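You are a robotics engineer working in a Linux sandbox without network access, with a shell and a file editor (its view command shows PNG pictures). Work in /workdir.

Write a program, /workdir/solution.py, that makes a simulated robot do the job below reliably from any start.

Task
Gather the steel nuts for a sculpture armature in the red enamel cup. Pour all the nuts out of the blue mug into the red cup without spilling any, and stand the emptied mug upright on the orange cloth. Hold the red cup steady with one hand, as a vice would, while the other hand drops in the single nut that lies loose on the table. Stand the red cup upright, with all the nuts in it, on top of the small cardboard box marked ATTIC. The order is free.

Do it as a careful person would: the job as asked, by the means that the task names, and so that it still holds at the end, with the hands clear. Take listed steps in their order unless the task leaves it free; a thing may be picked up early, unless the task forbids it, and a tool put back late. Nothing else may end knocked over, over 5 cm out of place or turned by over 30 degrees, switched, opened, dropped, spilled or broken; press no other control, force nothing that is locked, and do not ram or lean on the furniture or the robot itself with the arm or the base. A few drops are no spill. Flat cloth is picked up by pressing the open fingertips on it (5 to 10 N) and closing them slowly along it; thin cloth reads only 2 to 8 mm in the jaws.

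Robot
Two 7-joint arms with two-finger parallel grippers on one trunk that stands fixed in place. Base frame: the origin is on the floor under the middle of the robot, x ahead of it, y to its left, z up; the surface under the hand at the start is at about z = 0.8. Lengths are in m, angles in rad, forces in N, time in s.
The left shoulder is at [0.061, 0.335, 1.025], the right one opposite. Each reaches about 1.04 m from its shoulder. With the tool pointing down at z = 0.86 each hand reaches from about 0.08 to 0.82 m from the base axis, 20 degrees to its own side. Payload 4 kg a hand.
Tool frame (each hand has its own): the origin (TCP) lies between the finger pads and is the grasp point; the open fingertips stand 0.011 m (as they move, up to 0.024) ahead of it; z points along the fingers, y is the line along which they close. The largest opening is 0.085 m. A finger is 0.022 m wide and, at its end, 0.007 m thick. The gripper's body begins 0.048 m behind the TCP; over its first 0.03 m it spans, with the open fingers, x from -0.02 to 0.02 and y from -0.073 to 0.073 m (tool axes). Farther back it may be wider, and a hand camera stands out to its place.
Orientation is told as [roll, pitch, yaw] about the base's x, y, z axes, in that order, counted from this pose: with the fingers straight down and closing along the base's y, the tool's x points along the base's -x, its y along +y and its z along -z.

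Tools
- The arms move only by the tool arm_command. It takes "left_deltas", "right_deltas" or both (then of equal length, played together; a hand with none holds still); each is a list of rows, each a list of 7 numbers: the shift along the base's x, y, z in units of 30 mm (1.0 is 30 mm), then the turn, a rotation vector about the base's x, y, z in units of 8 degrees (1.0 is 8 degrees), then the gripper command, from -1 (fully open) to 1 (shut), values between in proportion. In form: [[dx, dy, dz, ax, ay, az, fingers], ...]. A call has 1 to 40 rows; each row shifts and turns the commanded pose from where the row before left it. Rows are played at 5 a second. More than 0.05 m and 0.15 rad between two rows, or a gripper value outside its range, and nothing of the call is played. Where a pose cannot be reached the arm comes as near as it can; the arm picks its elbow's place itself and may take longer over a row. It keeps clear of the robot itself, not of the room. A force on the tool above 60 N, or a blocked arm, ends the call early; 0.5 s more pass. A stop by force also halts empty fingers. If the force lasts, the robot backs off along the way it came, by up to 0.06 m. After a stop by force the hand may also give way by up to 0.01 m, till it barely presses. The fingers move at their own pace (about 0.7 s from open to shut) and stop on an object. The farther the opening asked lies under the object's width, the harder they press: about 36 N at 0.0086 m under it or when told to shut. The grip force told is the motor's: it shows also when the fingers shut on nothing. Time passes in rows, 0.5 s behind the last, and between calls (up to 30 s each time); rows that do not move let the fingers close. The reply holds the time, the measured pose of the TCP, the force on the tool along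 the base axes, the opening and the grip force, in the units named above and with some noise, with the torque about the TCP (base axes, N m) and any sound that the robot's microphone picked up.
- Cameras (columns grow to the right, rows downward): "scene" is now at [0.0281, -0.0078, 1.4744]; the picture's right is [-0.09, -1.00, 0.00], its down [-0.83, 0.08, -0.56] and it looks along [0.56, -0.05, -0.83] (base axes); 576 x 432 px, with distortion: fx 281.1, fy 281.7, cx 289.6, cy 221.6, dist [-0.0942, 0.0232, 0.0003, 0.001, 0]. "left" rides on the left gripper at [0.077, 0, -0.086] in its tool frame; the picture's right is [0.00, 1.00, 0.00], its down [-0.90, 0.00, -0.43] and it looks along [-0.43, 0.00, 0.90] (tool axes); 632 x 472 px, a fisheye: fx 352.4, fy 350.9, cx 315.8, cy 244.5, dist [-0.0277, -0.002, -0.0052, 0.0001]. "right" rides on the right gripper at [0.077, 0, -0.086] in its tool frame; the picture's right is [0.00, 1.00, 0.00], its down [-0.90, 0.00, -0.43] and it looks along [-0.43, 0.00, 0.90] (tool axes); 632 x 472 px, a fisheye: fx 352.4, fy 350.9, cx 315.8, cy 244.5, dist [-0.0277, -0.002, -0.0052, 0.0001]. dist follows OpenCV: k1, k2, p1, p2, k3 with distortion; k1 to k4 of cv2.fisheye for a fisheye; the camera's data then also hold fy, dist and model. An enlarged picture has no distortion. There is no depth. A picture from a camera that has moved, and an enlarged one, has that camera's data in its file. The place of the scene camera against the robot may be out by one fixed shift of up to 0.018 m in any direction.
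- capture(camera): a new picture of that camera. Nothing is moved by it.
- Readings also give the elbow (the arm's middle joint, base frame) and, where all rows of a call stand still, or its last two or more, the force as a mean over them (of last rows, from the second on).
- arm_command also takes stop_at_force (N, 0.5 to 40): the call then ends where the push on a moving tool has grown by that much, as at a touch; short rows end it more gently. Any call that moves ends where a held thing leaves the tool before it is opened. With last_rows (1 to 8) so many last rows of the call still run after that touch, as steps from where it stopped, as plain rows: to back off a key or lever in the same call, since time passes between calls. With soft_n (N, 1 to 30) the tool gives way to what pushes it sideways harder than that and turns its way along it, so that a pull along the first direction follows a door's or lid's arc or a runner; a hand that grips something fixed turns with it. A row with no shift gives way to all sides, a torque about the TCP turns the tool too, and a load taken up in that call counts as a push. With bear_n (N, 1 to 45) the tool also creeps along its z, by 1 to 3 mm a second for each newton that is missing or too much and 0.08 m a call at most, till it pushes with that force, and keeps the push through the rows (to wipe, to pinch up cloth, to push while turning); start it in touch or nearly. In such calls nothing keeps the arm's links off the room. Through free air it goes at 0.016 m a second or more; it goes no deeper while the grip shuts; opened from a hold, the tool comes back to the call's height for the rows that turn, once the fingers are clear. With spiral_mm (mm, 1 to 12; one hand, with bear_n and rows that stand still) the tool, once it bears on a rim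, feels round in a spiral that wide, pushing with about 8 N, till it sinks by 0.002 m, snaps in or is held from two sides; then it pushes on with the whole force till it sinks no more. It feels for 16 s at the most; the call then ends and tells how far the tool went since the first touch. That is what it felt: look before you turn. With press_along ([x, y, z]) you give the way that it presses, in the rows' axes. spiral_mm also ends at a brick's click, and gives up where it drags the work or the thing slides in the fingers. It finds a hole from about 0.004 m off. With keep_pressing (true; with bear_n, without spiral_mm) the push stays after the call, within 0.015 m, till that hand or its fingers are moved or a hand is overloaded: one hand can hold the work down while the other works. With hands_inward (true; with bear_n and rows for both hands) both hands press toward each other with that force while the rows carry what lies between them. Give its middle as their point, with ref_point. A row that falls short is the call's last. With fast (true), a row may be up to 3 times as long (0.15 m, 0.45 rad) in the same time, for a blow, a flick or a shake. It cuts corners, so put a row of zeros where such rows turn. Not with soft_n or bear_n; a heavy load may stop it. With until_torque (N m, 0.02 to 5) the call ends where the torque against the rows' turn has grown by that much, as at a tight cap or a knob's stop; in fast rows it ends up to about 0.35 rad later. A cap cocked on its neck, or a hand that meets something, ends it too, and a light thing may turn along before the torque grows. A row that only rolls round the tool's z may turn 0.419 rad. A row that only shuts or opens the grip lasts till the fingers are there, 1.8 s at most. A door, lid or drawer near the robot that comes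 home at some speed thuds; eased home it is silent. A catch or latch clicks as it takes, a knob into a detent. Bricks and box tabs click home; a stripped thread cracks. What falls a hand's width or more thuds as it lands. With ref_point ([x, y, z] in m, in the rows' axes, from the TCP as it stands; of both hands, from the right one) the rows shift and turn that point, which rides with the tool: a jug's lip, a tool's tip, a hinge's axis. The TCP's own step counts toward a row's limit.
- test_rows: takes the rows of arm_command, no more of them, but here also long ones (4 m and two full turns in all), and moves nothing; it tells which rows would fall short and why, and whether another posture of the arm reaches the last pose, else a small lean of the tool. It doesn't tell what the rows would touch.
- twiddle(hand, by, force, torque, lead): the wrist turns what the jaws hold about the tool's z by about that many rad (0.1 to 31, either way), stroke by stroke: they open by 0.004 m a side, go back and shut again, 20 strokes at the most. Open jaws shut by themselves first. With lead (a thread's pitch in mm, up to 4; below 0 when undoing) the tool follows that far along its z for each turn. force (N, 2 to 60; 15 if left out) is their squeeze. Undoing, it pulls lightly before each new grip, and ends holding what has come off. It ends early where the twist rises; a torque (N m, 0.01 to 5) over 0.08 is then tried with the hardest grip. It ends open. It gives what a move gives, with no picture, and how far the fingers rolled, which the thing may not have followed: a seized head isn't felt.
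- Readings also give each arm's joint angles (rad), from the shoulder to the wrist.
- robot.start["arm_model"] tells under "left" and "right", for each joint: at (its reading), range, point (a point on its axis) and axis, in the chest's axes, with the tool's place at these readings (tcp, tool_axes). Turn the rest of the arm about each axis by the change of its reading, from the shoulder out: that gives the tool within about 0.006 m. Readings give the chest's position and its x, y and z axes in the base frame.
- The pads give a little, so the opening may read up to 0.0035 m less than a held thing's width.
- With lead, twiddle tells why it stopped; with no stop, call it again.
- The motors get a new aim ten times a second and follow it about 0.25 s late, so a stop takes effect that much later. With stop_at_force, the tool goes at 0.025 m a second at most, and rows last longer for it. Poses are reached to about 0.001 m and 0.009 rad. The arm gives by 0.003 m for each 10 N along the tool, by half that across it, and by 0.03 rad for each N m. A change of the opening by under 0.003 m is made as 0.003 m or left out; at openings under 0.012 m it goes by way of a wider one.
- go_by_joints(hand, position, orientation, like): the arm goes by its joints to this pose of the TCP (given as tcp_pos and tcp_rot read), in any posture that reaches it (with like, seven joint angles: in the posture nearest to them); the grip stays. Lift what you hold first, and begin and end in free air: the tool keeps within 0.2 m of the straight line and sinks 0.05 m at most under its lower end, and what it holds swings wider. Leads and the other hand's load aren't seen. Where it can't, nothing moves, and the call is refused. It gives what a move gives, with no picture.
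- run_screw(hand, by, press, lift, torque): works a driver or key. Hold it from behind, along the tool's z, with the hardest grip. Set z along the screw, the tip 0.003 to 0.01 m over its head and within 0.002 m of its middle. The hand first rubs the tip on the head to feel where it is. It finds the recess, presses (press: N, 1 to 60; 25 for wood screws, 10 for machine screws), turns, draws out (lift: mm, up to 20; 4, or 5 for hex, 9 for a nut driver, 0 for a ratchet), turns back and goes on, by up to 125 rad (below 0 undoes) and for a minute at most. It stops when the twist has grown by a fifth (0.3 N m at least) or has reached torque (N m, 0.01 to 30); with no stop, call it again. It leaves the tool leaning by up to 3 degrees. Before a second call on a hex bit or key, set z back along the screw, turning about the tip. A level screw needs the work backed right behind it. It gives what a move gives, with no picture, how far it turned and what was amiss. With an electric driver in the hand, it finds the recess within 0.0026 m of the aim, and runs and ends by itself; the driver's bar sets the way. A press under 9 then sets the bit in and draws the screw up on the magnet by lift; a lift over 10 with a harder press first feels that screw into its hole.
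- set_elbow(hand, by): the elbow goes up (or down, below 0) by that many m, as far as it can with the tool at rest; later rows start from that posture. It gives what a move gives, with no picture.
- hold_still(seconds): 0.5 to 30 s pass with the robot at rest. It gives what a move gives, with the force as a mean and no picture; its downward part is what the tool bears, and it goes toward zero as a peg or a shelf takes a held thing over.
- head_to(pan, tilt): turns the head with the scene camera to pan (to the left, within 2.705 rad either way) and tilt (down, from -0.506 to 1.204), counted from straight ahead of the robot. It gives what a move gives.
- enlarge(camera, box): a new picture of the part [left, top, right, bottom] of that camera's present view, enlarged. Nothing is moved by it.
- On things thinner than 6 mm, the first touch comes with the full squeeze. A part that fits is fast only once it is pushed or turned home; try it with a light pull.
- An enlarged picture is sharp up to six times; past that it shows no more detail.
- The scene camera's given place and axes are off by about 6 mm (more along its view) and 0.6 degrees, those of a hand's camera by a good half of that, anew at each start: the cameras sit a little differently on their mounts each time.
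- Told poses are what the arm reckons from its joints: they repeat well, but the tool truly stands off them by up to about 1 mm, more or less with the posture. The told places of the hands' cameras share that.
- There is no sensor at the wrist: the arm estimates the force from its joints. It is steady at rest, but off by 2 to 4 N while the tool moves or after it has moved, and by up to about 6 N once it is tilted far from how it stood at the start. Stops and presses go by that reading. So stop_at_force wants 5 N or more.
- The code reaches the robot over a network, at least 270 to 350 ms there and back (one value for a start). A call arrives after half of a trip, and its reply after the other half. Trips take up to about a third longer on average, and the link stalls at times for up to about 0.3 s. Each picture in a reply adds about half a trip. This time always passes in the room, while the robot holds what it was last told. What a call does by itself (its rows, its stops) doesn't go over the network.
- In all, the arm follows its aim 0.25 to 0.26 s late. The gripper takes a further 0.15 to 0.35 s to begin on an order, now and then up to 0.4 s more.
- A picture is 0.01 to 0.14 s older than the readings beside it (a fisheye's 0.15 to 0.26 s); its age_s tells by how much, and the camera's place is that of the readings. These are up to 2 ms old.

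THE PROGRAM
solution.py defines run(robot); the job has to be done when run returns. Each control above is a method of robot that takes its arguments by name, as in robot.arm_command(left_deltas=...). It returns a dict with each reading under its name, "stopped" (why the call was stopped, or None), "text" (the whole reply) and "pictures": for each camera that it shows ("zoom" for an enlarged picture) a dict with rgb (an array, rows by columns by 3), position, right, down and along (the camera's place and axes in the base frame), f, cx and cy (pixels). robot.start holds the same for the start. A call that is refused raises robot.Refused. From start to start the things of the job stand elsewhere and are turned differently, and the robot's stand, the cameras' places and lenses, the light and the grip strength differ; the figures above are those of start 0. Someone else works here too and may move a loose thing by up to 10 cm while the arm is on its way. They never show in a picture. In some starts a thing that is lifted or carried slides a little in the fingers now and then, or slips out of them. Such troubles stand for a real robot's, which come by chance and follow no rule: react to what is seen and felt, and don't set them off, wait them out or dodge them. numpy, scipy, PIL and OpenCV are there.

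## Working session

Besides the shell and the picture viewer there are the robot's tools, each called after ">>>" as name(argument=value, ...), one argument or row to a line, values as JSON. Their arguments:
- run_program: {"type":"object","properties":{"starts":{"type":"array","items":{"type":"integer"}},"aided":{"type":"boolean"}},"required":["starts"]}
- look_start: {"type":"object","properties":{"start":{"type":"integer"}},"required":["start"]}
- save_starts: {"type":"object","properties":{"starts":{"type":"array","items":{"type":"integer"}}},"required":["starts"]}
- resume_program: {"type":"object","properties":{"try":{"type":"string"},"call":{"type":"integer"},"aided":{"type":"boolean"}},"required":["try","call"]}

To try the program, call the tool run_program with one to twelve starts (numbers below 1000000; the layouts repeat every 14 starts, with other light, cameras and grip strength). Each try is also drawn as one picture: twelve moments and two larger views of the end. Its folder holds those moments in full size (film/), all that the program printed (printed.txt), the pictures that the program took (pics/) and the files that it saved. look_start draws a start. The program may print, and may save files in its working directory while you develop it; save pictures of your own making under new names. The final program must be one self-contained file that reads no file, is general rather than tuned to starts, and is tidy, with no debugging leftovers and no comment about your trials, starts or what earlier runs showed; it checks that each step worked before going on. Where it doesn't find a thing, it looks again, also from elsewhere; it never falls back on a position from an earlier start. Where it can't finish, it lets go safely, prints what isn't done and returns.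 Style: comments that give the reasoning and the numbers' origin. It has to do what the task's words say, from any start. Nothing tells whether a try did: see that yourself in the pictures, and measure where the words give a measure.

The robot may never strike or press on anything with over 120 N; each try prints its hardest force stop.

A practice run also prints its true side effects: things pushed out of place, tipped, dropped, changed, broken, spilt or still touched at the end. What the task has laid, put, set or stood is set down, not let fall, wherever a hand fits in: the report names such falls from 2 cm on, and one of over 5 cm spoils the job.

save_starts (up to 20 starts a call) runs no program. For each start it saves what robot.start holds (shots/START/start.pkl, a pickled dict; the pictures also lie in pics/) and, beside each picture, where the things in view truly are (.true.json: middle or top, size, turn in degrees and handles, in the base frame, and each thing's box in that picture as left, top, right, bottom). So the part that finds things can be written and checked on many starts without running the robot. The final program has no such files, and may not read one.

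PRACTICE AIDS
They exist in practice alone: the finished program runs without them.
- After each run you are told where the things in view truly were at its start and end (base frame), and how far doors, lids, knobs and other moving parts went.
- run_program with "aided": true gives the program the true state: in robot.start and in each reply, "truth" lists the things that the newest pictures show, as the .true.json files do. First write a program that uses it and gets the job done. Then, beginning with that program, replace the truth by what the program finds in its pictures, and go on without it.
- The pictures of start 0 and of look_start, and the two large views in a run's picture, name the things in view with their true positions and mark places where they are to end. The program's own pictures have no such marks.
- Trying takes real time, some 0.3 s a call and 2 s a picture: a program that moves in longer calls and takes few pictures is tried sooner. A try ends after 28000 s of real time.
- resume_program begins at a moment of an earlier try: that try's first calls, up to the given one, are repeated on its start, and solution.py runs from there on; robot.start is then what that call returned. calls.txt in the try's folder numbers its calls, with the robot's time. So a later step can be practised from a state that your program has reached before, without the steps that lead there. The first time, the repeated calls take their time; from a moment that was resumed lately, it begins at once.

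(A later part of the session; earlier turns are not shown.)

View /workdir/dev/scenes0.png

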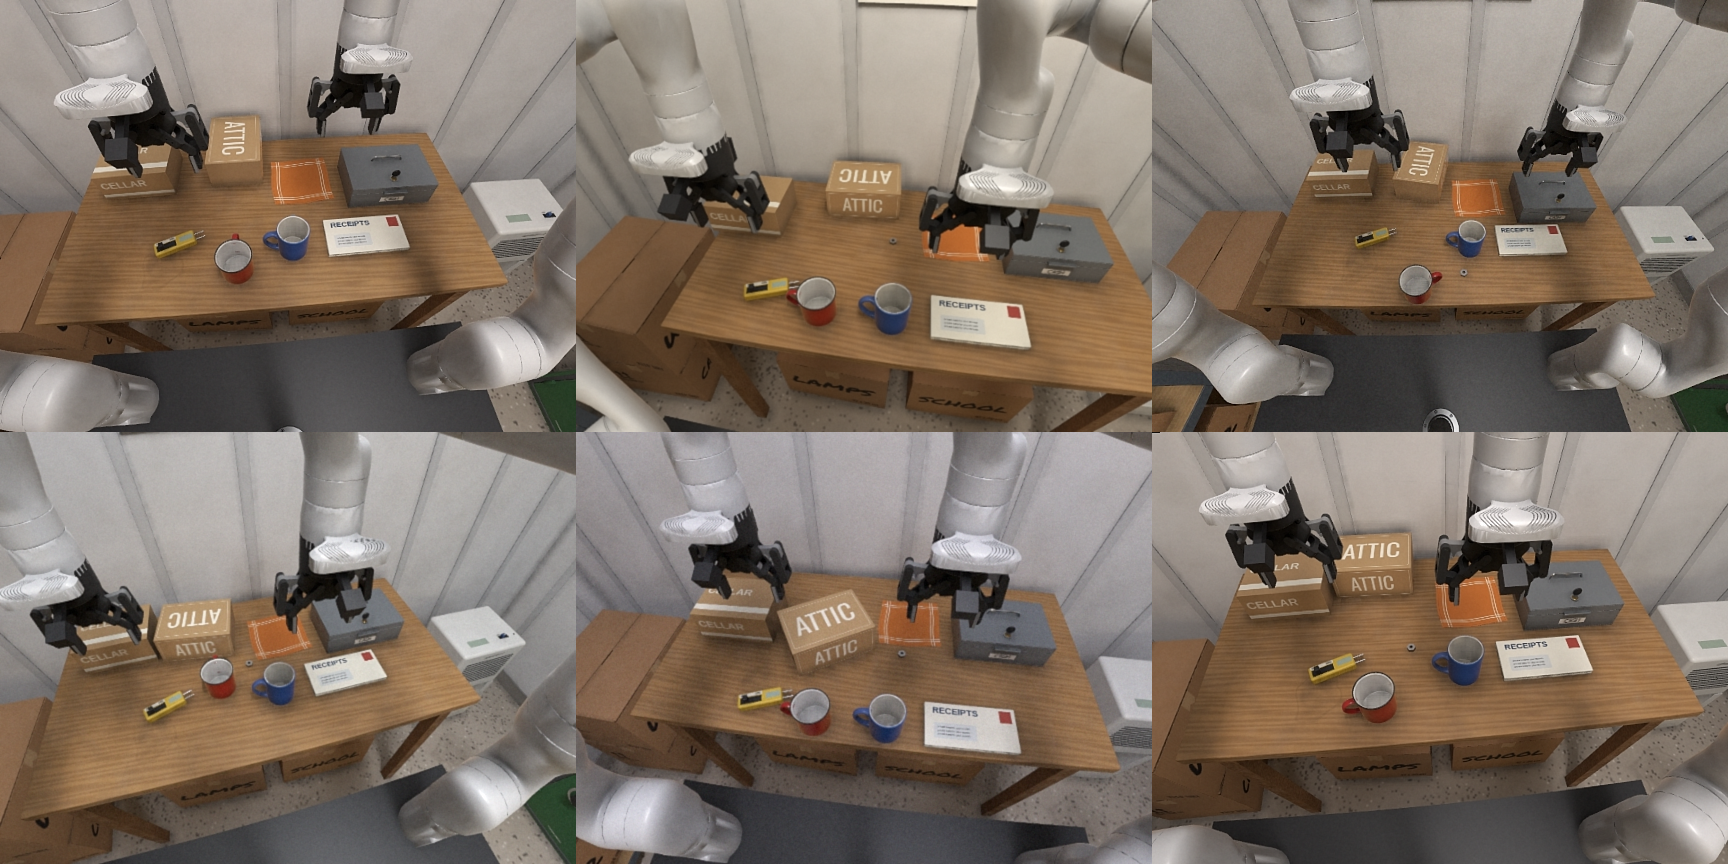

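View /workdir/dev/scenes1.png

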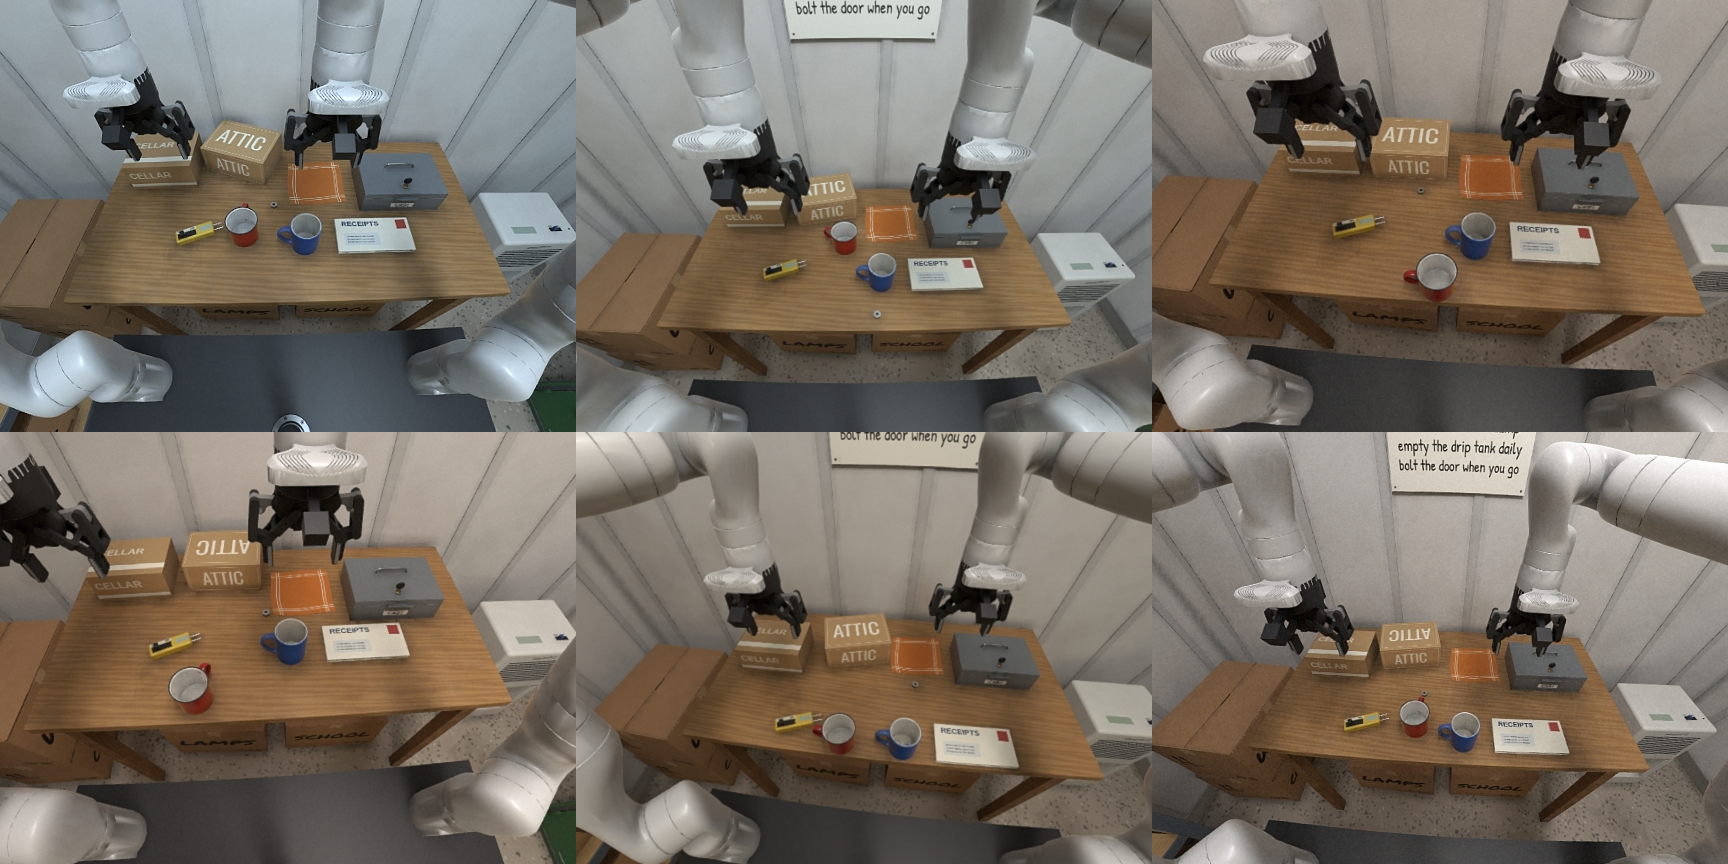

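View /workdir/dev/scenes2.png

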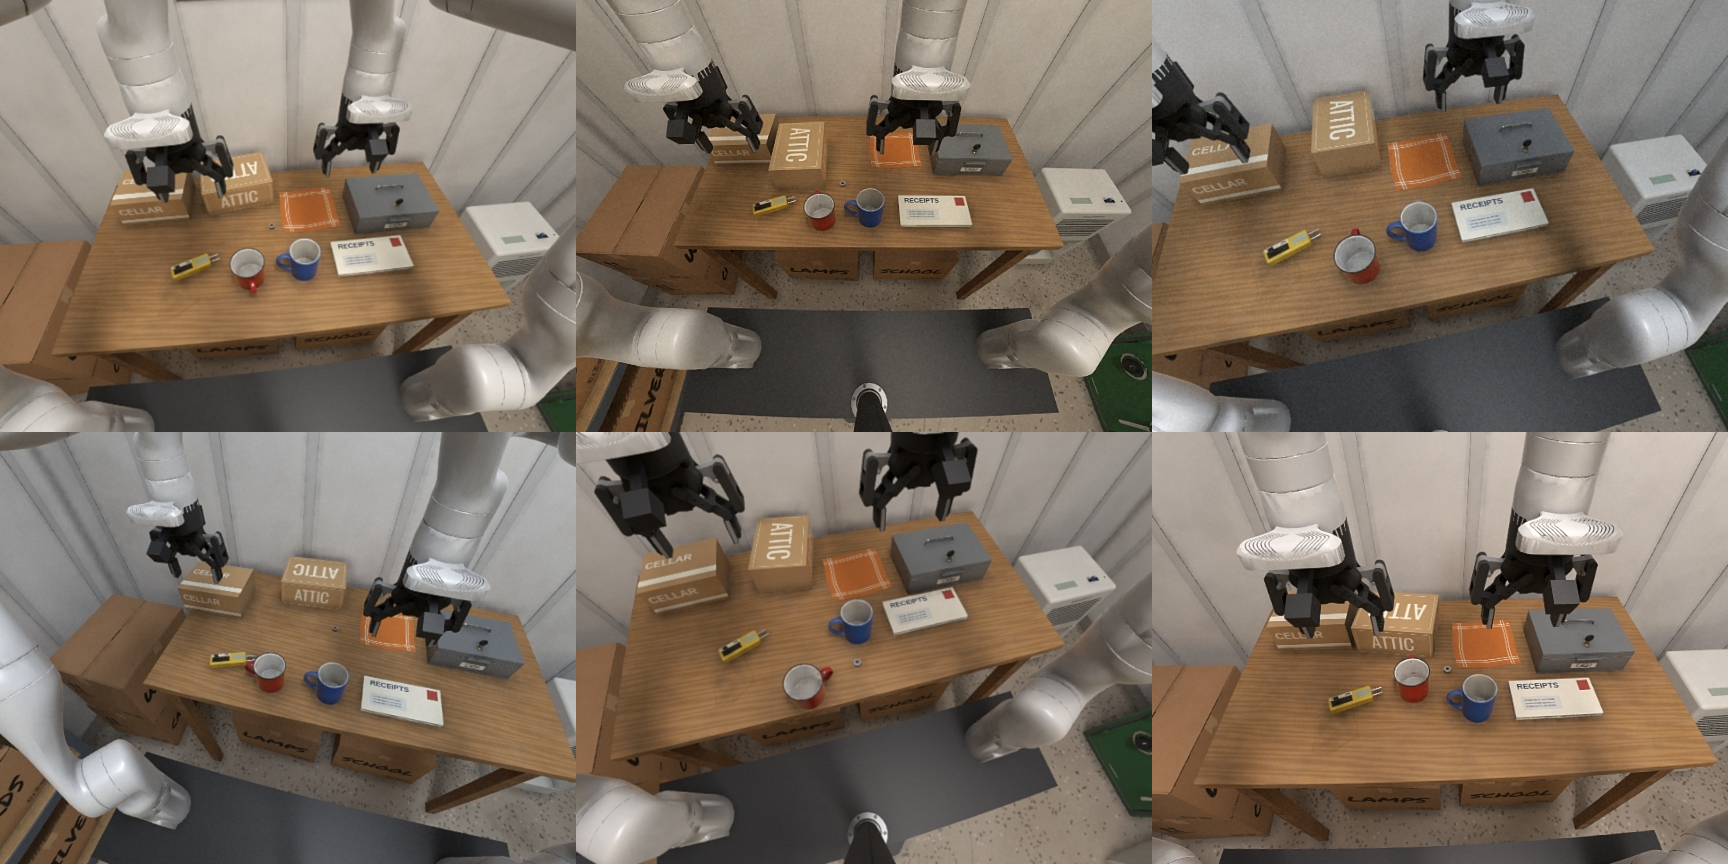

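```bash
cd /workdir; cat > dev/truth.py <<'E'
import json,pickle
def things(i):
    out=[]
    for c in ['scene','left','right']:
        for t in json.load(open(f'/workdir/shots/{i}/pics/000_{c}.true.json'))['things']:
            if not any(o['name']==t['name'] and o['centre']==t['centre'] for o in out): out.append(t)
    return out
def start(i): return pickle.load(open(f'/workdir/shots/{i}/start.pkl','rb'))
if __name__=='__main__':
  for i in range(20):
    s=start(i)
    print('==',i,s['left_tcp_pos'],s['right_tcp_pos'],s['head pan, tilt'],s['chest position'])
    T=things(i)
    for t in sorted(T,key=lambda t:t['name']):
        if t['name'] in('mug','enamel mug','stored box'): print('  ',t['name'],t['centre'],t['size'],t['yaw'],t['foot_top_z'],t.get('handles'))
        if t['name']=='duster': print('   duster',t['centre'],t['corners'])
    print('   nuts',[(t['centre']) for t in T if t['name']=='steel nut'],{tuple(t['size']) for t in T if t['name']=='steel nut'})
    print('   other',sorted({t['name'] for t in T}-{'mug','enamel mug','stored box','duster','steel nut'}))
E
python3 dev/truth.py
```

```text
== 0 [0.3441, 0.1503, 1.162] [0.4344, -0.1507, 1.1412] [-0.093, 0.977] [-0.0, -0.0, 1.0249]
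   duster [0.627, -0.098, 0.801] [[0.538, -0.014, 0.801], [0.544, -0.19, 0.801], [0.722, -0.185, 0.801], [0.715, -0.008, 0.801]]
   enamel mug [0.352, 0.095, 0.84] [0.118, 0.086, 0.08] -1.0 [0.8, 0.88] [[0.409, 0.093, 0.851]]
   mug [0.385, -0.032, 0.847] [0.116, 0.078, 0.095] 90.0 [0.8, 0.895] [[0.385, 0.022, 0.855]]
   stored box [0.733, 0.099, 0.85] [0.22, 0.16, 0.1] 179.0 [0.8, 0.9] None
   nuts [[0.385, -0.036, 0.811], [0.385, -0.064, 0.811], [0.48, -0.06, 0.804]] {(0.022, 0.019, 0.009)}
   other ['cash box', 'cash box key', 'cash box lid', 'cash box lock', 'moisture meter', 'moisture meter switch', 'stuffed envelope']
== 1 [0.3672, 0.2775, 1.1409] [0.3654, -0.0888, 1.1411] [0.145, 0.756] [0.0002, -0.0001, 1.025]
   duster [0.727, -0.148, 0.801] [[0.638, -0.064, 0.801], [0.644, -0.24, 0.801], [0.822, -0.235, 0.801], [0.815, -0.058, 0.801]]
   enamel mug [0.43, 0.195, 0.84] [0.118, 0.086, 0.08] 90.0 [0.8, 0.88] [[0.43, 0.252, 0.851]]
   mug [0.43, 0.028, 0.847] [0.116, 0.078, 0.095] 90.0 [0.8, 0.895] [[0.43, 0.082, 0.855]]
   stored box [0.849, 0.132, 0.85] [0.22, 0.16, 0.1] 94.0 [0.8, 0.9] None
   nuts [[0.43, 0.024, 0.811], [0.679, 0.027, 0.804]] {(0.022, 0.019, 0.009)}
   other ['moisture meter', 'moisture meter switch', 'stuffed envelope']
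== 2 [0.3585, 0.1161, 1.1958] [0.3959, -0.2345, 1.1413] [-0.014, 0.944] [0.0001, 0.0001, 1.0248]
   duster [0.627, -0.148, 0.801] [[0.538, -0.064, 0.801], [0.544, -0.24, 0.801], [0.722, -0.235, 0.801], [0.715, -0.058, 0.801]]
   enamel mug [0.279, 0.045, 0.84] [0.118, 0.086, 0.08] -71.0 [0.8, 0.88] [[0.298, -0.009, 0.851]]
   mug [0.413, -0.082, 0.847] [0.116, 0.078, 0.095] 90.0 [0.8, 0.895] [[0.413, -0.028, 0.855]]
   stored box [0.721, 0.053, 0.85] [0.22, 0.16, 0.1] 169.0 [0.8, 0.9] None
   nuts [[0.413, -0.086, 0.811], [0.413, -0.114, 0.811], [0.324, -0.076, 0.804]] {(0.022, 0.019, 0.009)}
   other ['cash box', 'cash box key', 'cash box lid', 'cash box lock', 'moisture meter', 'moisture meter switch', 'stuffed envelope']
== 3 [0.4146, 0.1989, 1.141] [0.3454, -0.1508, 1.1659] [-0.262, 0.874] [0.0001, -0.0001, 1.0248]
   duster [0.677, -0.148, 0.801] [[0.588, -0.064, 0.801], [0.594, -0.24, 0.801], [0.772, -0.235, 0.801], [0.765, -0.058, 0.801]]
   enamel mug [0.532, 0.056, 0.84] [0.118, 0.086, 0.08] 1.0 [0.8, 0.88] [[0.589, 0.058, 0.851]]
   mug [0.451, -0.082, 0.847] [0.116, 0.078, 0.095] 90.0 [0.8, 0.895] [[0.451, -0.028, 0.855]]
   stored box [0.718, 0.101, 0.85] [0.22, 0.16, 0.1] 82.0 [0.8, 0.9] None
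   nuts [[0.451, -0.086, 0.811], [0.577, -0.034, 0.804]] {(0.022, 0.019, 0.009)}
   other ['cash box key', 'moisture meter', 'moisture meter switch', 'stuffed envelope']
== 4 [0.3888, 0.2454, 1.1405] [0.3701, -0.0673, 1.1412] [0.117, 0.908] [-0.0001, -0.0, 1.0248]
   duster [0.677, -0.048, 0.801] [[0.588, 0.037, 0.801], [0.594, -0.14, 0.801], [0.772, -0.135, 0.801], [0.765, 0.042, 0.801]]
   enamel mug [0.328, 0.185, 0.84] [0.118, 0.086, 0.08] 90.0 [0.8, 0.88] [[0.328, 0.242, 0.851]]
   mug [0.328, 0.018, 0.847] [0.116, 0.078, 0.095] 90.0 [0.8, 0.895] [[0.328, 0.072, 0.855]]
   stored box [0.571, 0.183, 0.85] [0.22, 0.16, 0.1] -59.0 [0.8, 0.9] None
   stored box [0.628, 0.45, 0.85] [0.22, 0.16, 0.1] -90.0 [0.8, 0.9] None
   nuts [[0.328, 0.014, 0.811], [0.328, -0.014, 0.811], [0.55, -0.029, 0.804]] {(0.022, 0.019, 0.009)}
   other ['cash box key', 'cash box lid', 'moisture meter', 'moisture meter switch', 'stuffed envelope']
== 5 [0.427, 0.1701, 1.1415] [0.3611, -0.1064, 1.1409] [-0.089, 0.963] [0.0, 0.0001, 1.0248]
   duster [0.677, -0.148, 0.801] [[0.588, -0.063, 0.801], [0.594, -0.24, 0.801], [0.772, -0.235, 0.801], [0.765, -0.058, 0.801]]
   enamel mug [0.366, 0.115, 0.84] [0.118, 0.086, 0.08] 110.0 [0.8, 0.88] [[0.347, 0.169, 0.851]]
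   mug [0.443, -0.082, 0.847] [0.116, 0.078, 0.095] 90.0 [0.8, 0.895] [[0.443, -0.028, 0.855]]
   stored box [0.802, 0.114, 0.85] [0.22, 0.16, 0.1] -92.0 [0.8, 0.9] None
   nuts [[0.443, -0.086, 0.811], [0.443, -0.114, 0.811], [0.526, 0.022, 0.804]] {(0.022, 0.019, 0.009)}
   other ['cash box key', 'moisture meter', 'moisture meter switch', 'stuffed envelope']
== 6 [0.4, 0.2263, 1.1412] [0.369, -0.0724, 1.141] [-0.026, 0.99] [-0.0001, 0.0, 1.0247]
   duster [0.627, -0.098, 0.801] [[0.538, -0.014, 0.801], [0.544, -0.19, 0.801], [0.722, -0.185, 0.801], [0.715, -0.008, 0.801]]
   enamel mug [0.442, 0.119, 0.84] [0.118, 0.086, 0.08] -4.0 [0.8, 0.88] [[0.499, 0.115, 0.851]]
   mug [0.395, -0.032, 0.847] [0.116, 0.078, 0.095] 90.0 [0.8, 0.895] [[0.395, 0.022, 0.855]]
   stored box [0.728, 0.141, 0.85] [0.22, 0.16, 0.1] -111.0 [0.8, 0.9] None
   stored box [0.695, 0.4, 0.85] [0.22, 0.16, 0.1] -90.0 [0.8, 0.9] None
   nuts [[0.395, -0.036, 0.811], [0.395, -0.064, 0.811], [0.531, 0.038, 0.804]] {(0.022, 0.019, 0.009)}
   other ['cash box key', 'cash box lid', 'cash box lock', 'moisture meter', 'moisture meter switch', 'stuffed envelope']
== 7 [0.3412, 0.1585, 1.2026] [0.3458, -0.1488, 1.1827] [-0.009, 0.817] [-0.0, 0.0001, 1.025]
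   duster [0.677, -0.098, 0.801] [[0.588, -0.014, 0.801], [0.594, -0.19, 0.801], [0.772, -0.185, 0.801], [0.765, -0.008, 0.801]]
   enamel mug [0.574, 0.079, 0.84] [0.118, 0.086, 0.08] 71.0 [0.8, 0.88] [[0.592, 0.133, 0.851]]
   mug [0.43, -0.032, 0.847] [0.116, 0.078, 0.095] 90.0 [0.8, 0.895] [[0.43, 0.022, 0.855]]
   stored box [0.76, 0.148, 0.85] [0.22, 0.16, 0.1] -79.0 [0.8, 0.9] None
   nuts [[0.43, -0.036, 0.811], [0.323, -0.035, 0.804]] {(0.022, 0.019, 0.009)}
   other ['cash box key', 'moisture meter', 'moisture meter switch', 'stuffed envelope']
== 8 [0.3312, 0.1776, 1.1937] [0.3564, -0.1191, 1.1756] [0.065, 0.956] [-0.0, -0.0001, 1.0248]
   duster [0.677, -0.098, 0.801] [[0.588, -0.014, 0.801], [0.594, -0.19, 0.801], [0.772, -0.185, 0.801], [0.765, -0.008, 0.801]]
   enamel mug [0.318, 0.052, 0.84] [0.118, 0.086, 0.08] 95.0 [0.8, 0.88] [[0.313, 0.109, 0.851]]
   mug [0.428, -0.032, 0.847] [0.116, 0.078, 0.095] 90.0 [0.8, 0.895] [[0.428, 0.022, 0.855]]
   stored box [0.728, 0.14, 0.85] [0.22, 0.16, 0.1] -90.0 [0.8, 0.9] None
   nuts [[0.428, -0.036, 0.811], [0.428, -0.064, 0.811], [0.601, 0.103, 0.804]] {(0.022, 0.019, 0.009)}
   other ['cash box key', 'moisture meter', 'moisture meter switch', 'stuffed envelope']
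== 9 [0.3667, 0.2766, 1.1842] [0.372, -0.0549, 1.1844] [-0.061, 1.0] [-0.0, 0.0, 1.0248]
   duster [0.677, -0.098, 0.801] [[0.588, -0.014, 0.801], [0.594, -0.19, 0.801], [0.772, -0.185, 0.801], [0.765, -0.008, 0.801]]
   enamel mug [0.353, 0.176, 0.84] [0.118, 0.086, 0.08] -28.0 [0.8, 0.88] [[0.404, 0.15, 0.851]]
   mug [0.457, -0.032, 0.847] [0.116, 0.078, 0.095] 90.0 [0.8, 0.895] [[0.457, 0.022, 0.855]]
   stored box [0.774, 0.127, 0.85] [0.22, 0.16, 0.1] 88.0 [0.8, 0.9] None
   nuts [[0.457, -0.036, 0.811], [0.457, -0.064, 0.811], [0.594, 0.01, 0.804]] {(0.022, 0.019, 0.009)}
   other ['moisture meter', 'moisture meter switch', 'stuffed envelope']
== 10 [0.3888, 0.2442, 1.1411] [0.4386, -0.137, 1.1409] [0.115, 0.817] [0.0001, -0.0, 1.0248]
   duster [0.677, -0.098, 0.801] [[0.588, -0.014, 0.801], [0.594, -0.19, 0.801], [0.772, -0.185, 0.801], [0.765, -0.008, 0.801]]
   enamel mug [0.322, 0.135, 0.84] [0.118, 0.086, 0.08] 90.0 [0.8, 0.88] [[0.322, 0.192, 0.851]]
   mug [0.322, -0.032, 0.847] [0.116, 0.078, 0.095] 90.0 [0.8, 0.895] [[0.322, 0.022, 0.855]]
   stored box [0.681, 0.121, 0.85] [0.22, 0.16, 0.1] -77.0 [0.8, 0.9] None
   stored box [0.622, 0.4, 0.85] [0.22, 0.16, 0.1] -90.0 [0.8, 0.9] None
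   nuts [[0.322, -0.036, 0.811], [0.322, -0.064, 0.811], [0.537, -0.091, 0.804]] {(0.022, 0.019, 0.009)}
   other ['cash box', 'cash box key', 'cash box lid', 'cash box lock', 'moisture meter', 'moisture meter switch', 'stuffed envelope']
== 11 [0.3818, 0.2563, 1.1694] [0.4377, -0.141, 1.141] [0.042, 0.749] [0.0, -0.0, 1.0247]
   duster [0.727, -0.098, 0.801] [[0.638, -0.014, 0.801], [0.644, -0.19, 0.801], [0.822, -0.185, 0.801], [0.815, -0.008, 0.801]]
   enamel mug [0.456, 0.093, 0.84] [0.118, 0.086, 0.08] -11.0 [0.8, 0.88] [[0.511, 0.082, 0.851]]
   mug [0.401, -0.032, 0.847] [0.116, 0.078, 0.095] 90.0 [0.8, 0.895] [[0.401, 0.022, 0.855]]
   stored box [0.769, 0.155, 0.85] [0.22, 0.16, 0.1] 100.0 [0.8, 0.9] None
   nuts [[0.401, -0.036, 0.811], [0.401, -0.064, 0.811], [0.566, 0.082, 0.804]] {(0.022, 0.019, 0.009)}
   other ['cash box key', 'cash box lid', 'moisture meter', 'moisture meter switch', 'stuffed envelope']
== 12 [0.3614, 0.1048, 1.1689] [0.4228, -0.1806, 1.1409] [-0.113, 0.878] [-0.0, -0.0, 1.0246]
   duster [0.627, -0.148, 0.801] [[0.538, -0.063, 0.801], [0.544, -0.24, 0.801], [0.722, -0.235, 0.801], [0.715, -0.058, 0.801]]
   enamel mug [0.381, 0.046, 0.84] [0.118, 0.086, 0.08] -169.0 [0.8, 0.88] [[0.325, 0.036, 0.851]]
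   mug [0.403, -0.082, 0.847] [0.116, 0.078, 0.095] 90.0 [0.8, 0.895] [[0.403, -0.028, 0.855]]
   stored box [0.728, 0.084, 0.85] [0.22, 0.16, 0.1] 99.0 [0.8, 0.9] None
   nuts [[0.403, -0.086, 0.811], [0.403, -0.114, 0.811], [0.564, -0.022, 0.804]] {(0.022, 0.019, 0.009)}
   other ['cash box', 'cash box key', 'cash box lid', 'cash box lock', 'moisture meter', 'moisture meter switch', 'stuffed envelope']
== 13 [0.3779, 0.2613, 1.1411] [0.3706, -0.0651, 1.1417] [0.005, 1.042] [-0.0001, 0.0001, 1.0248]
   duster [0.727, -0.098, 0.801] [[0.638, -0.014, 0.801], [0.644, -0.19, 0.801], [0.822, -0.185, 0.801], [0.815, -0.008, 0.801]]
   enamel mug [0.436, 0.144, 0.84] [0.118, 0.086, 0.08] 14.0 [0.8, 0.88] [[0.491, 0.157, 0.851]]
   mug [0.43, 0.014, 0.847] [0.116, 0.078, 0.095] 90.0 [0.8, 0.895] [[0.43, 0.068, 0.855]]
   stored box [0.647, 0.228, 0.85] [0.22, 0.16, 0.1] -177.0 [0.8, 0.9] None
   nuts [[0.43, 0.01, 0.811], [0.43, -0.018, 0.811], [0.558, 0.086, 0.804]] {(0.022, 0.019, 0.009)}
   other ['moisture meter', 'moisture meter switch', 'stuffed envelope']
== 14 [0.3925, 0.2409, 1.1409] [0.4319, -0.1583, 1.1409] [-0.209, 1.03] [-0.0, 0.0, 1.0249]
   duster [0.627, -0.098, 0.801] [[0.538, -0.013, 0.801], [0.544, -0.19, 0.801], [0.722, -0.185, 0.801], [0.715, -0.008, 0.801]]
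   enamel mug [0.352, 0.095, 0.84] [0.118, 0.086, 0.08] -1.0 [0.8, 0.88] [[0.409, 0.094, 0.851]]
   mug [0.385, -0.032, 0.847] [0.116, 0.078, 0.095] 90.0 [0.8, 0.895] [[0.385, 0.022, 0.855]]
   stored box [0.733, 0.099, 0.85] [0.22, 0.16, 0.1] 179.0 [0.8, 0.9] None
   stored box [0.685, 0.4, 0.85] [0.22, 0.16, 0.1] -90.0 [0.8, 0.9] None
   nuts [[0.385, -0.036, 0.811], [0.385, -0.064, 0.811], [0.48, -0.06, 0.804]] {(0.022, 0.019, 0.009)}
   other ['cash box', 'cash box key', 'cash box lid', 'cash box lock', 'moisture meter', 'moisture meter switch', 'stuffed envelope']
== 15 [0.4363, 0.3248, 1.1414] [0.3667, -0.0839, 1.1409] [0.237, 0.895] [0.0, 0.0, 1.0246]
   duster [0.727, -0.148, 0.801] [[0.638, -0.064, 0.801], [0.644, -0.24, 0.801], [0.822, -0.235, 0.801], [0.815, -0.058, 0.801]]
   enamel mug [0.43, 0.195, 0.84] [0.118, 0.086, 0.08] 90.0 [0.8, 0.88] [[0.43, 0.252, 0.851]]
   mug [0.43, 0.028, 0.847] [0.116, 0.078, 0.095] 90.0 [0.8, 0.895] [[0.43, 0.082, 0.855]]
   stored box [0.849, 0.132, 0.85] [0.22, 0.16, 0.1] 94.0 [0.8, 0.9] None
   stored box [0.73, 0.46, 0.85] [0.22, 0.16, 0.1] -90.0 [0.8, 0.9] None
   nuts [[0.43, 0.024, 0.811], [0.679, 0.027, 0.804]] {(0.022, 0.019, 0.009)}
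   other ['moisture meter', 'moisture meter switch', 'stuffed envelope']
== 16 [0.3557, 0.1222, 1.2117] [0.3354, -0.1699, 1.2016] [-0.269, 1.073] [-0.0, 0.0001, 1.0248]
   duster [0.627, -0.148, 0.801] [[0.538, -0.063, 0.801], [0.544, -0.24, 0.801], [0.722, -0.235, 0.801], [0.715, -0.058, 0.801]]
   enamel mug [0.279, 0.045, 0.84] [0.118, 0.086, 0.08] -71.0 [0.8, 0.88] [[0.298, -0.009, 0.851]]
   mug [0.413, -0.082, 0.847] [0.116, 0.078, 0.095] 90.0 [0.8, 0.895] [[0.413, -0.028, 0.855]]
   stored box [0.721, 0.053, 0.85] [0.22, 0.16, 0.1] 169.0 [0.8, 0.9] None
   nuts [[0.413, -0.086, 0.811], [0.413, -0.114, 0.811], [0.324, -0.076, 0.804]] {(0.022, 0.019, 0.009)}
   other ['cash box key', 'moisture meter', 'moisture meter switch', 'stuffed envelope']
== 17 [0.3563, 0.1219, 1.187] [0.3567, -0.1201, 1.1924] [-0.035, 0.862] [-0.0002, -0.0, 1.0247]
   duster [0.677, -0.148, 0.801] [[0.588, -0.064, 0.801], [0.594, -0.24, 0.801], [0.772, -0.235, 0.801], [0.765, -0.058, 0.801]]
   enamel mug [0.532, 0.056, 0.84] [0.118, 0.086, 0.08] 1.0 [0.8, 0.88] [[0.589, 0.058, 0.851]]
   mug [0.451, -0.082, 0.847] [0.116, 0.078, 0.095] 90.0 [0.8, 0.895] [[0.451, -0.028, 0.855]]
   stored box [0.718, 0.101, 0.85] [0.22, 0.16, 0.1] 82.0 [0.8, 0.9] None
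   nuts [[0.451, -0.086, 0.811], [0.451, -0.114, 0.811], [0.577, -0.034, 0.804]] {(0.022, 0.019, 0.009)}
   other ['moisture meter', 'moisture meter switch', 'stuffed envelope']
== 18 [0.385, 0.2531, 1.165] [0.3728, -0.051, 1.2157] [0.077, 0.977] [0.0001, -0.0001, 1.0248]
   duster [0.677, -0.048, 0.801] [[0.588, 0.036, 0.801], [0.594, -0.14, 0.801], [0.772, -0.135, 0.801], [0.765, 0.042, 0.801]]
   enamel mug [0.328, 0.185, 0.84] [0.118, 0.086, 0.08] 90.0 [0.8, 0.88] [[0.328, 0.242, 0.851]]
   mug [0.328, 0.018, 0.847] [0.116, 0.078, 0.095] 90.0 [0.8, 0.895] [[0.328, 0.072, 0.855]]
   stored box [0.571, 0.183, 0.85] [0.22, 0.16, 0.1] -59.0 [0.8, 0.9] None
   stored box [0.628, 0.45, 0.85] [0.22, 0.16, 0.1] -90.0 [0.8, 0.9] None
   nuts [[0.328, 0.014, 0.811], [0.328, -0.014, 0.811], [0.55, -0.029, 0.804]] {(0.022, 0.019, 0.009)}
   other ['moisture meter', 'moisture meter switch', 'stuffed envelope']
== 19 [0.4111, 0.2066, 1.169] [0.3626, -0.0998, 1.1408] [0.063, 0.817] [-0.0, -0.0003, 1.0246]
   duster [0.677, -0.148, 0.801] [[0.588, -0.064, 0.801], [0.594, -0.24, 0.801], [0.772, -0.235, 0.801], [0.765, -0.058, 0.801]]
   enamel mug [0.366, 0.115, 0.84] [0.118, 0.086, 0.08] 110.0 [0.8, 0.88] [[0.347, 0.169, 0.851]]
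   mug [0.443, -0.082, 0.847] [0.116, 0.078, 0.095] 90.0 [0.8, 0.895] [[0.443, -0.028, 0.855]]
   stored box [0.802, 0.114, 0.85] [0.22, 0.16, 0.1] -92.0 [0.8, 0.9] None
   nuts [[0.443, -0.086, 0.811], [0.443, -0.114, 0.811], [0.526, 0.022, 0.804]] {(0.022, 0.019, 0.009)}
   other ['cash box key', 'moisture meter', 'moisture meter switch', 'stuffed envelope']
```

```bash
cd /workdir; python3 -c "
import pickle, numpy as np
from PIL import Image
for part,rng in enumerate([range(0,3),range(3,6),range(6,9),range(9,12)]):
    rows=[]
    for c in ['left','right']:
        rows.append(np.hstack([pickle.load(open(f'shots/{i}/start.pkl','rb'))['pictures'][c]['rgb'] for i in rng]))
    Image.fromarray(np.vstack(rows)).save(f'dev/hands{part}.png')
"
```

```text
(no output)
```

View /workdir/dev/hands0.png

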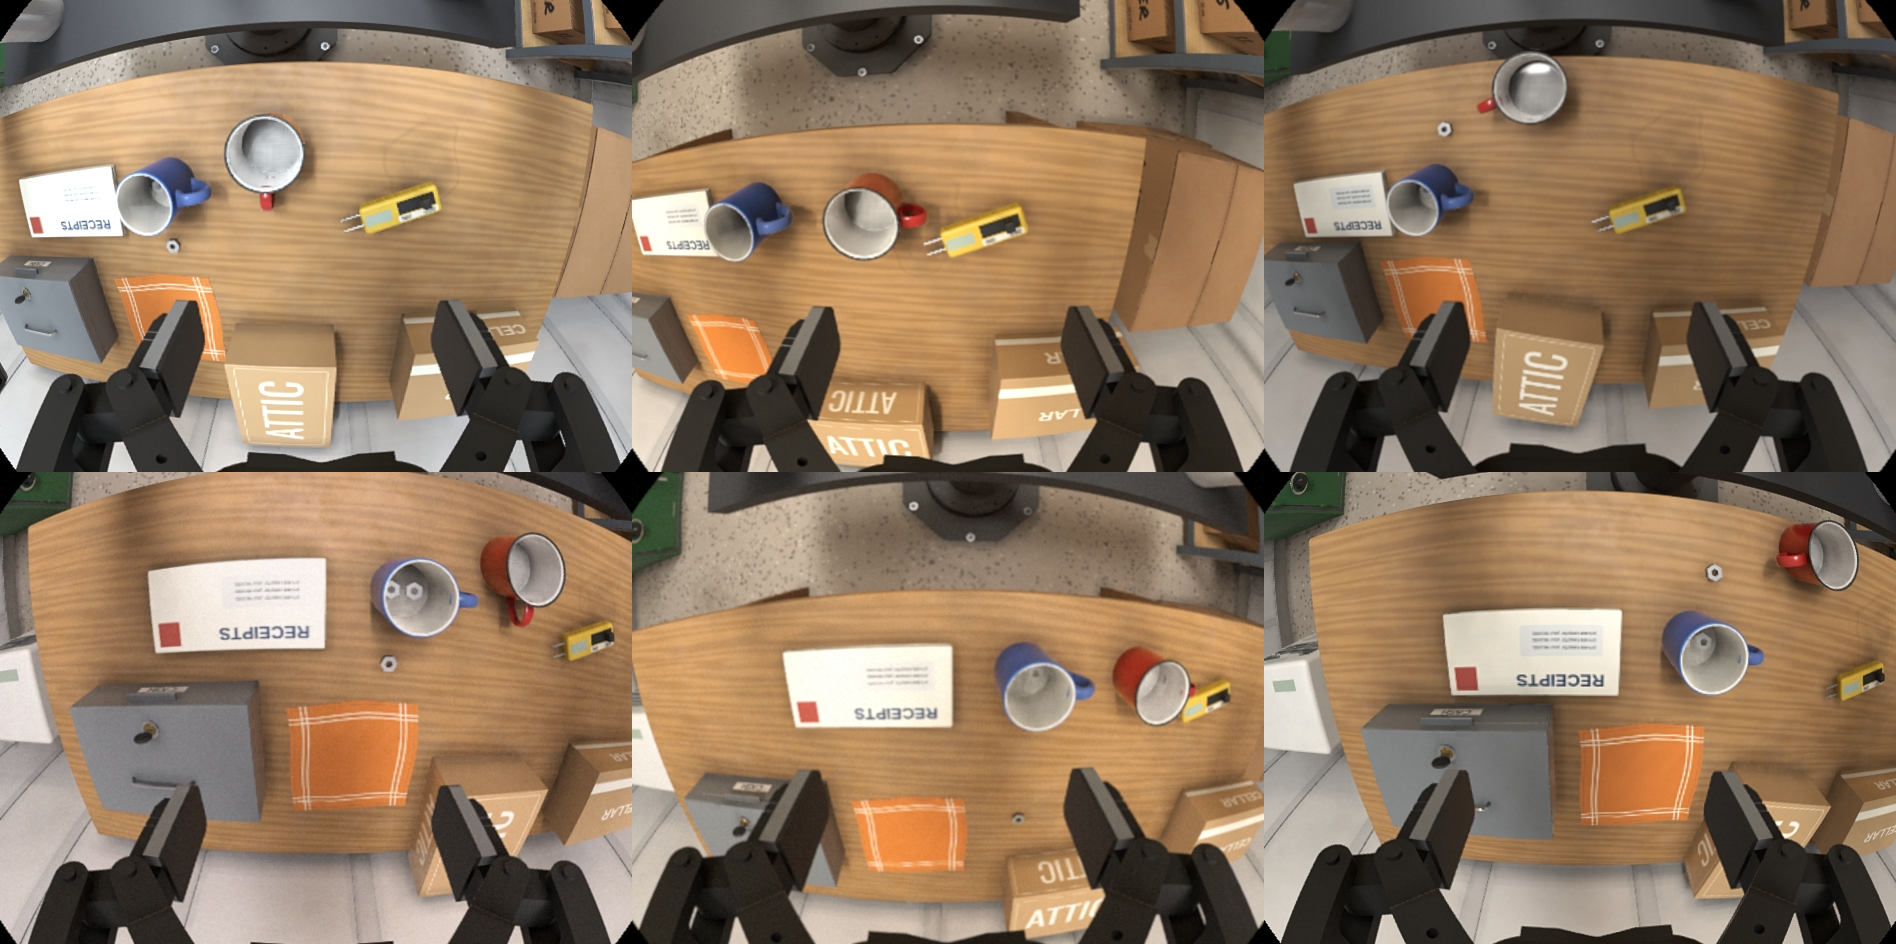

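View /workdir/dev/hands1.png

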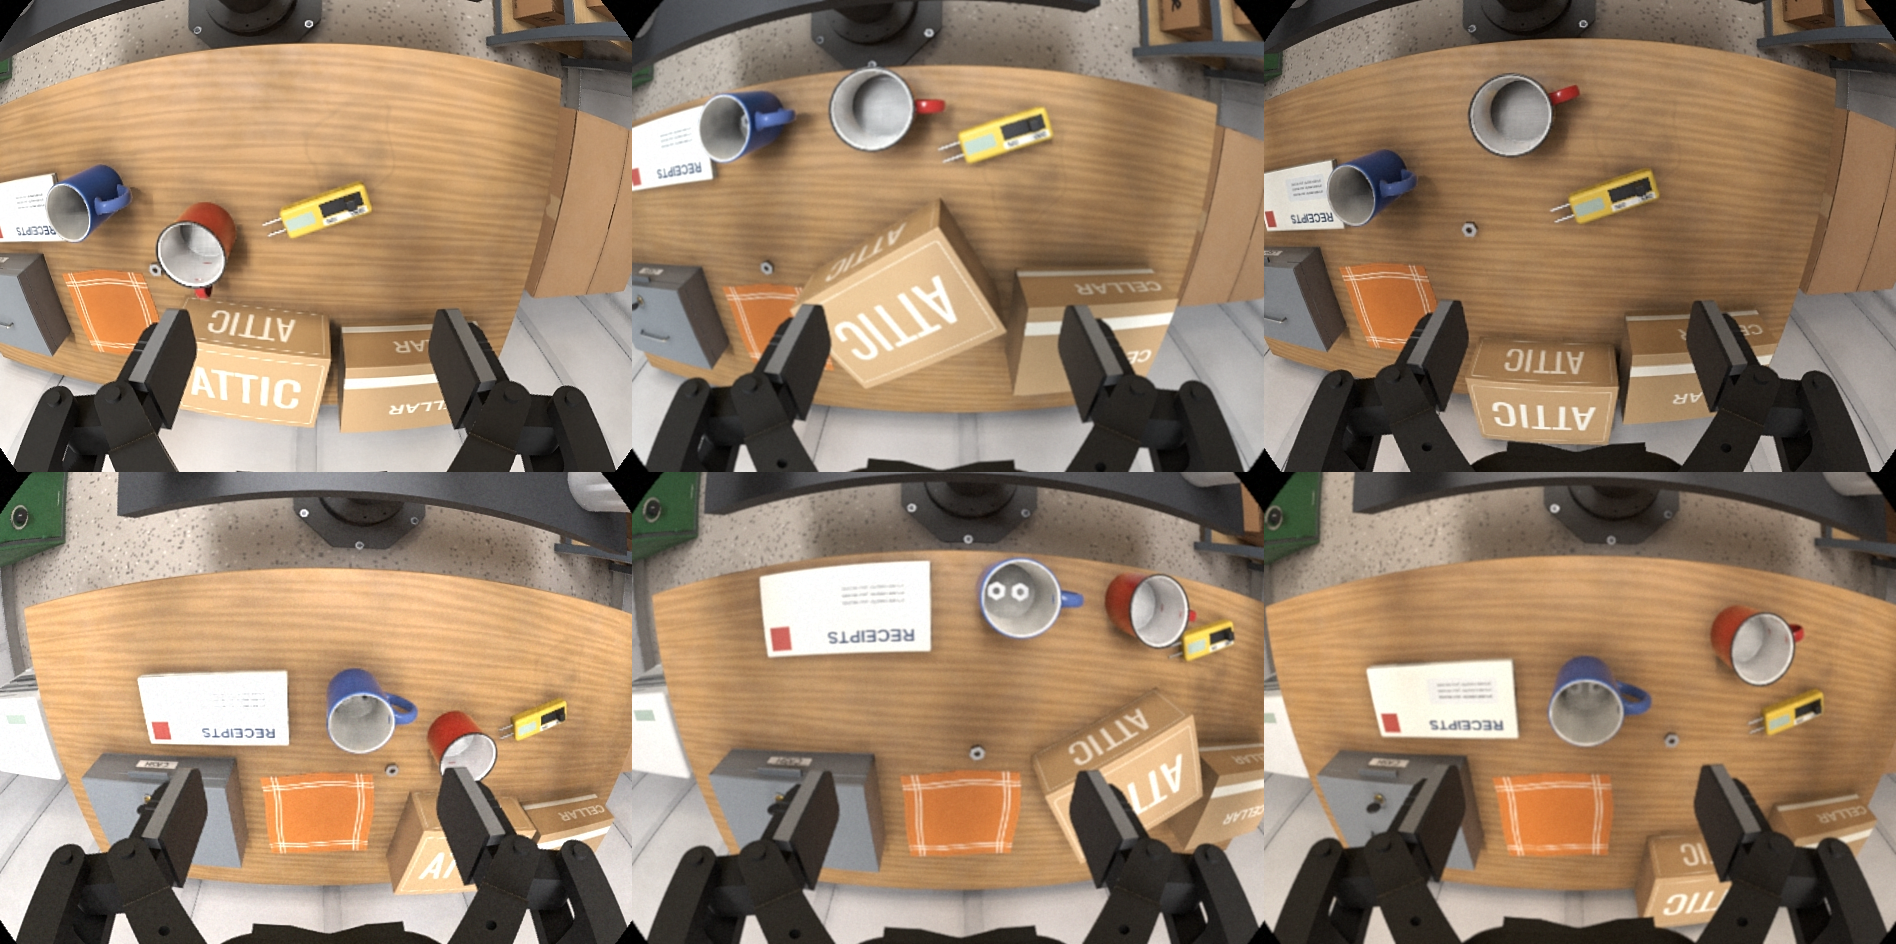

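```bash
cd /workdir; cat > solution.py <<'E'
import numpy as np, time, pickle
from scipy.spatial.transform import Rotation as Rot
R0=np.diag([-1.,1,-1])
def pose(r,h): return np.array(r[h+'_tcp_pos']), Rot.from_euler('xyz',r[h+'_tcp_rot']).as_matrix()@R0
def frame(az,down,flip=False):
    a,d=np.radians([az,down])
    z=np.array([np.cos(a)*np.cos(d),np.sin(a)*np.cos(d),-np.sin(d)])
    x=np.array([np.cos(a)*np.sin(d),np.sin(a)*np.sin(d),np.cos(d)])
    if flip:x=-x
    return np.c_[x,np.cross(z,x),z]
def rows(r,h,p,R,g):
    p0,Ra=pose(r,h); dp=np.array(p)-p0; w=Rot.from_matrix(R@Ra.T).as_rotvec()
    n=int(max(1,np.ceil(np.linalg.norm(dp)/0.03),np.ceil(np.linalg.norm(w)/0.13)))
    return [list(dp/n/0.03)+list(np.degrees(w)/n/8)+[g]]*n
def run(robot):
    r=robot.start
    print(r['truth'][:2])
    def go(h,p,R,g=-1):
        nonlocal r
        t=time.time()
        rw=rows(r,h,p,R,g)
        print('TEST',robot.test_rows(**{h+'_deltas':rw}))
        r=robot.arm_command(**{h+'_deltas':rw})
        q,Q=pose(r,h)
        print(h,len(rw),'t',r['time'],'err',np.round(q-p,4),np.round(Rot.from_matrix(Q@R.T).as_rotvec(),3),r['stopped'],list(r['pictures']),r[h+'_joint angles'],r[h+'_elbow'],r[h+'_wrist_force'],'real',round(time.time()-t,1))
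    go('left',[0.36,0.30,1.15],frame(0,90,True))
    print(r['text']); print(r.keys())
    go('right',[0.385,-0.15,1.05],frame(90,90))
    go('right',[0.385,-0.15,0.96],frame(90,40))
    c=robot.capture(camera='right'); print(c.keys(), c['text'])
    c=robot.capture(camera='scene')
    go('right',[0.385,-0.11,0.92],frame(90,40))
    c=robot.capture(camera='right')
    go('left',[0.33,0.22,1.05],frame(-90,90))
    go('left',[0.335,0.19,0.90],frame(-90,30))
    c=robot.capture(camera='left')
    c=robot.capture(camera='scene')
    c=robot.enlarge(camera='scene',box=[100,150,400,375])
    print({k:v for k,v in c['pictures']['zoom'].items() if k!='rgb'}, c['pictures']['zoom']['rgb'].shape)
    go('left',[0.335,0.19,0.90],frame(-90,30),1)
    c=robot.capture(camera='right')
    c=robot.capture(camera='left')
    print(r['text'])
E
```

```text
(no output)
```

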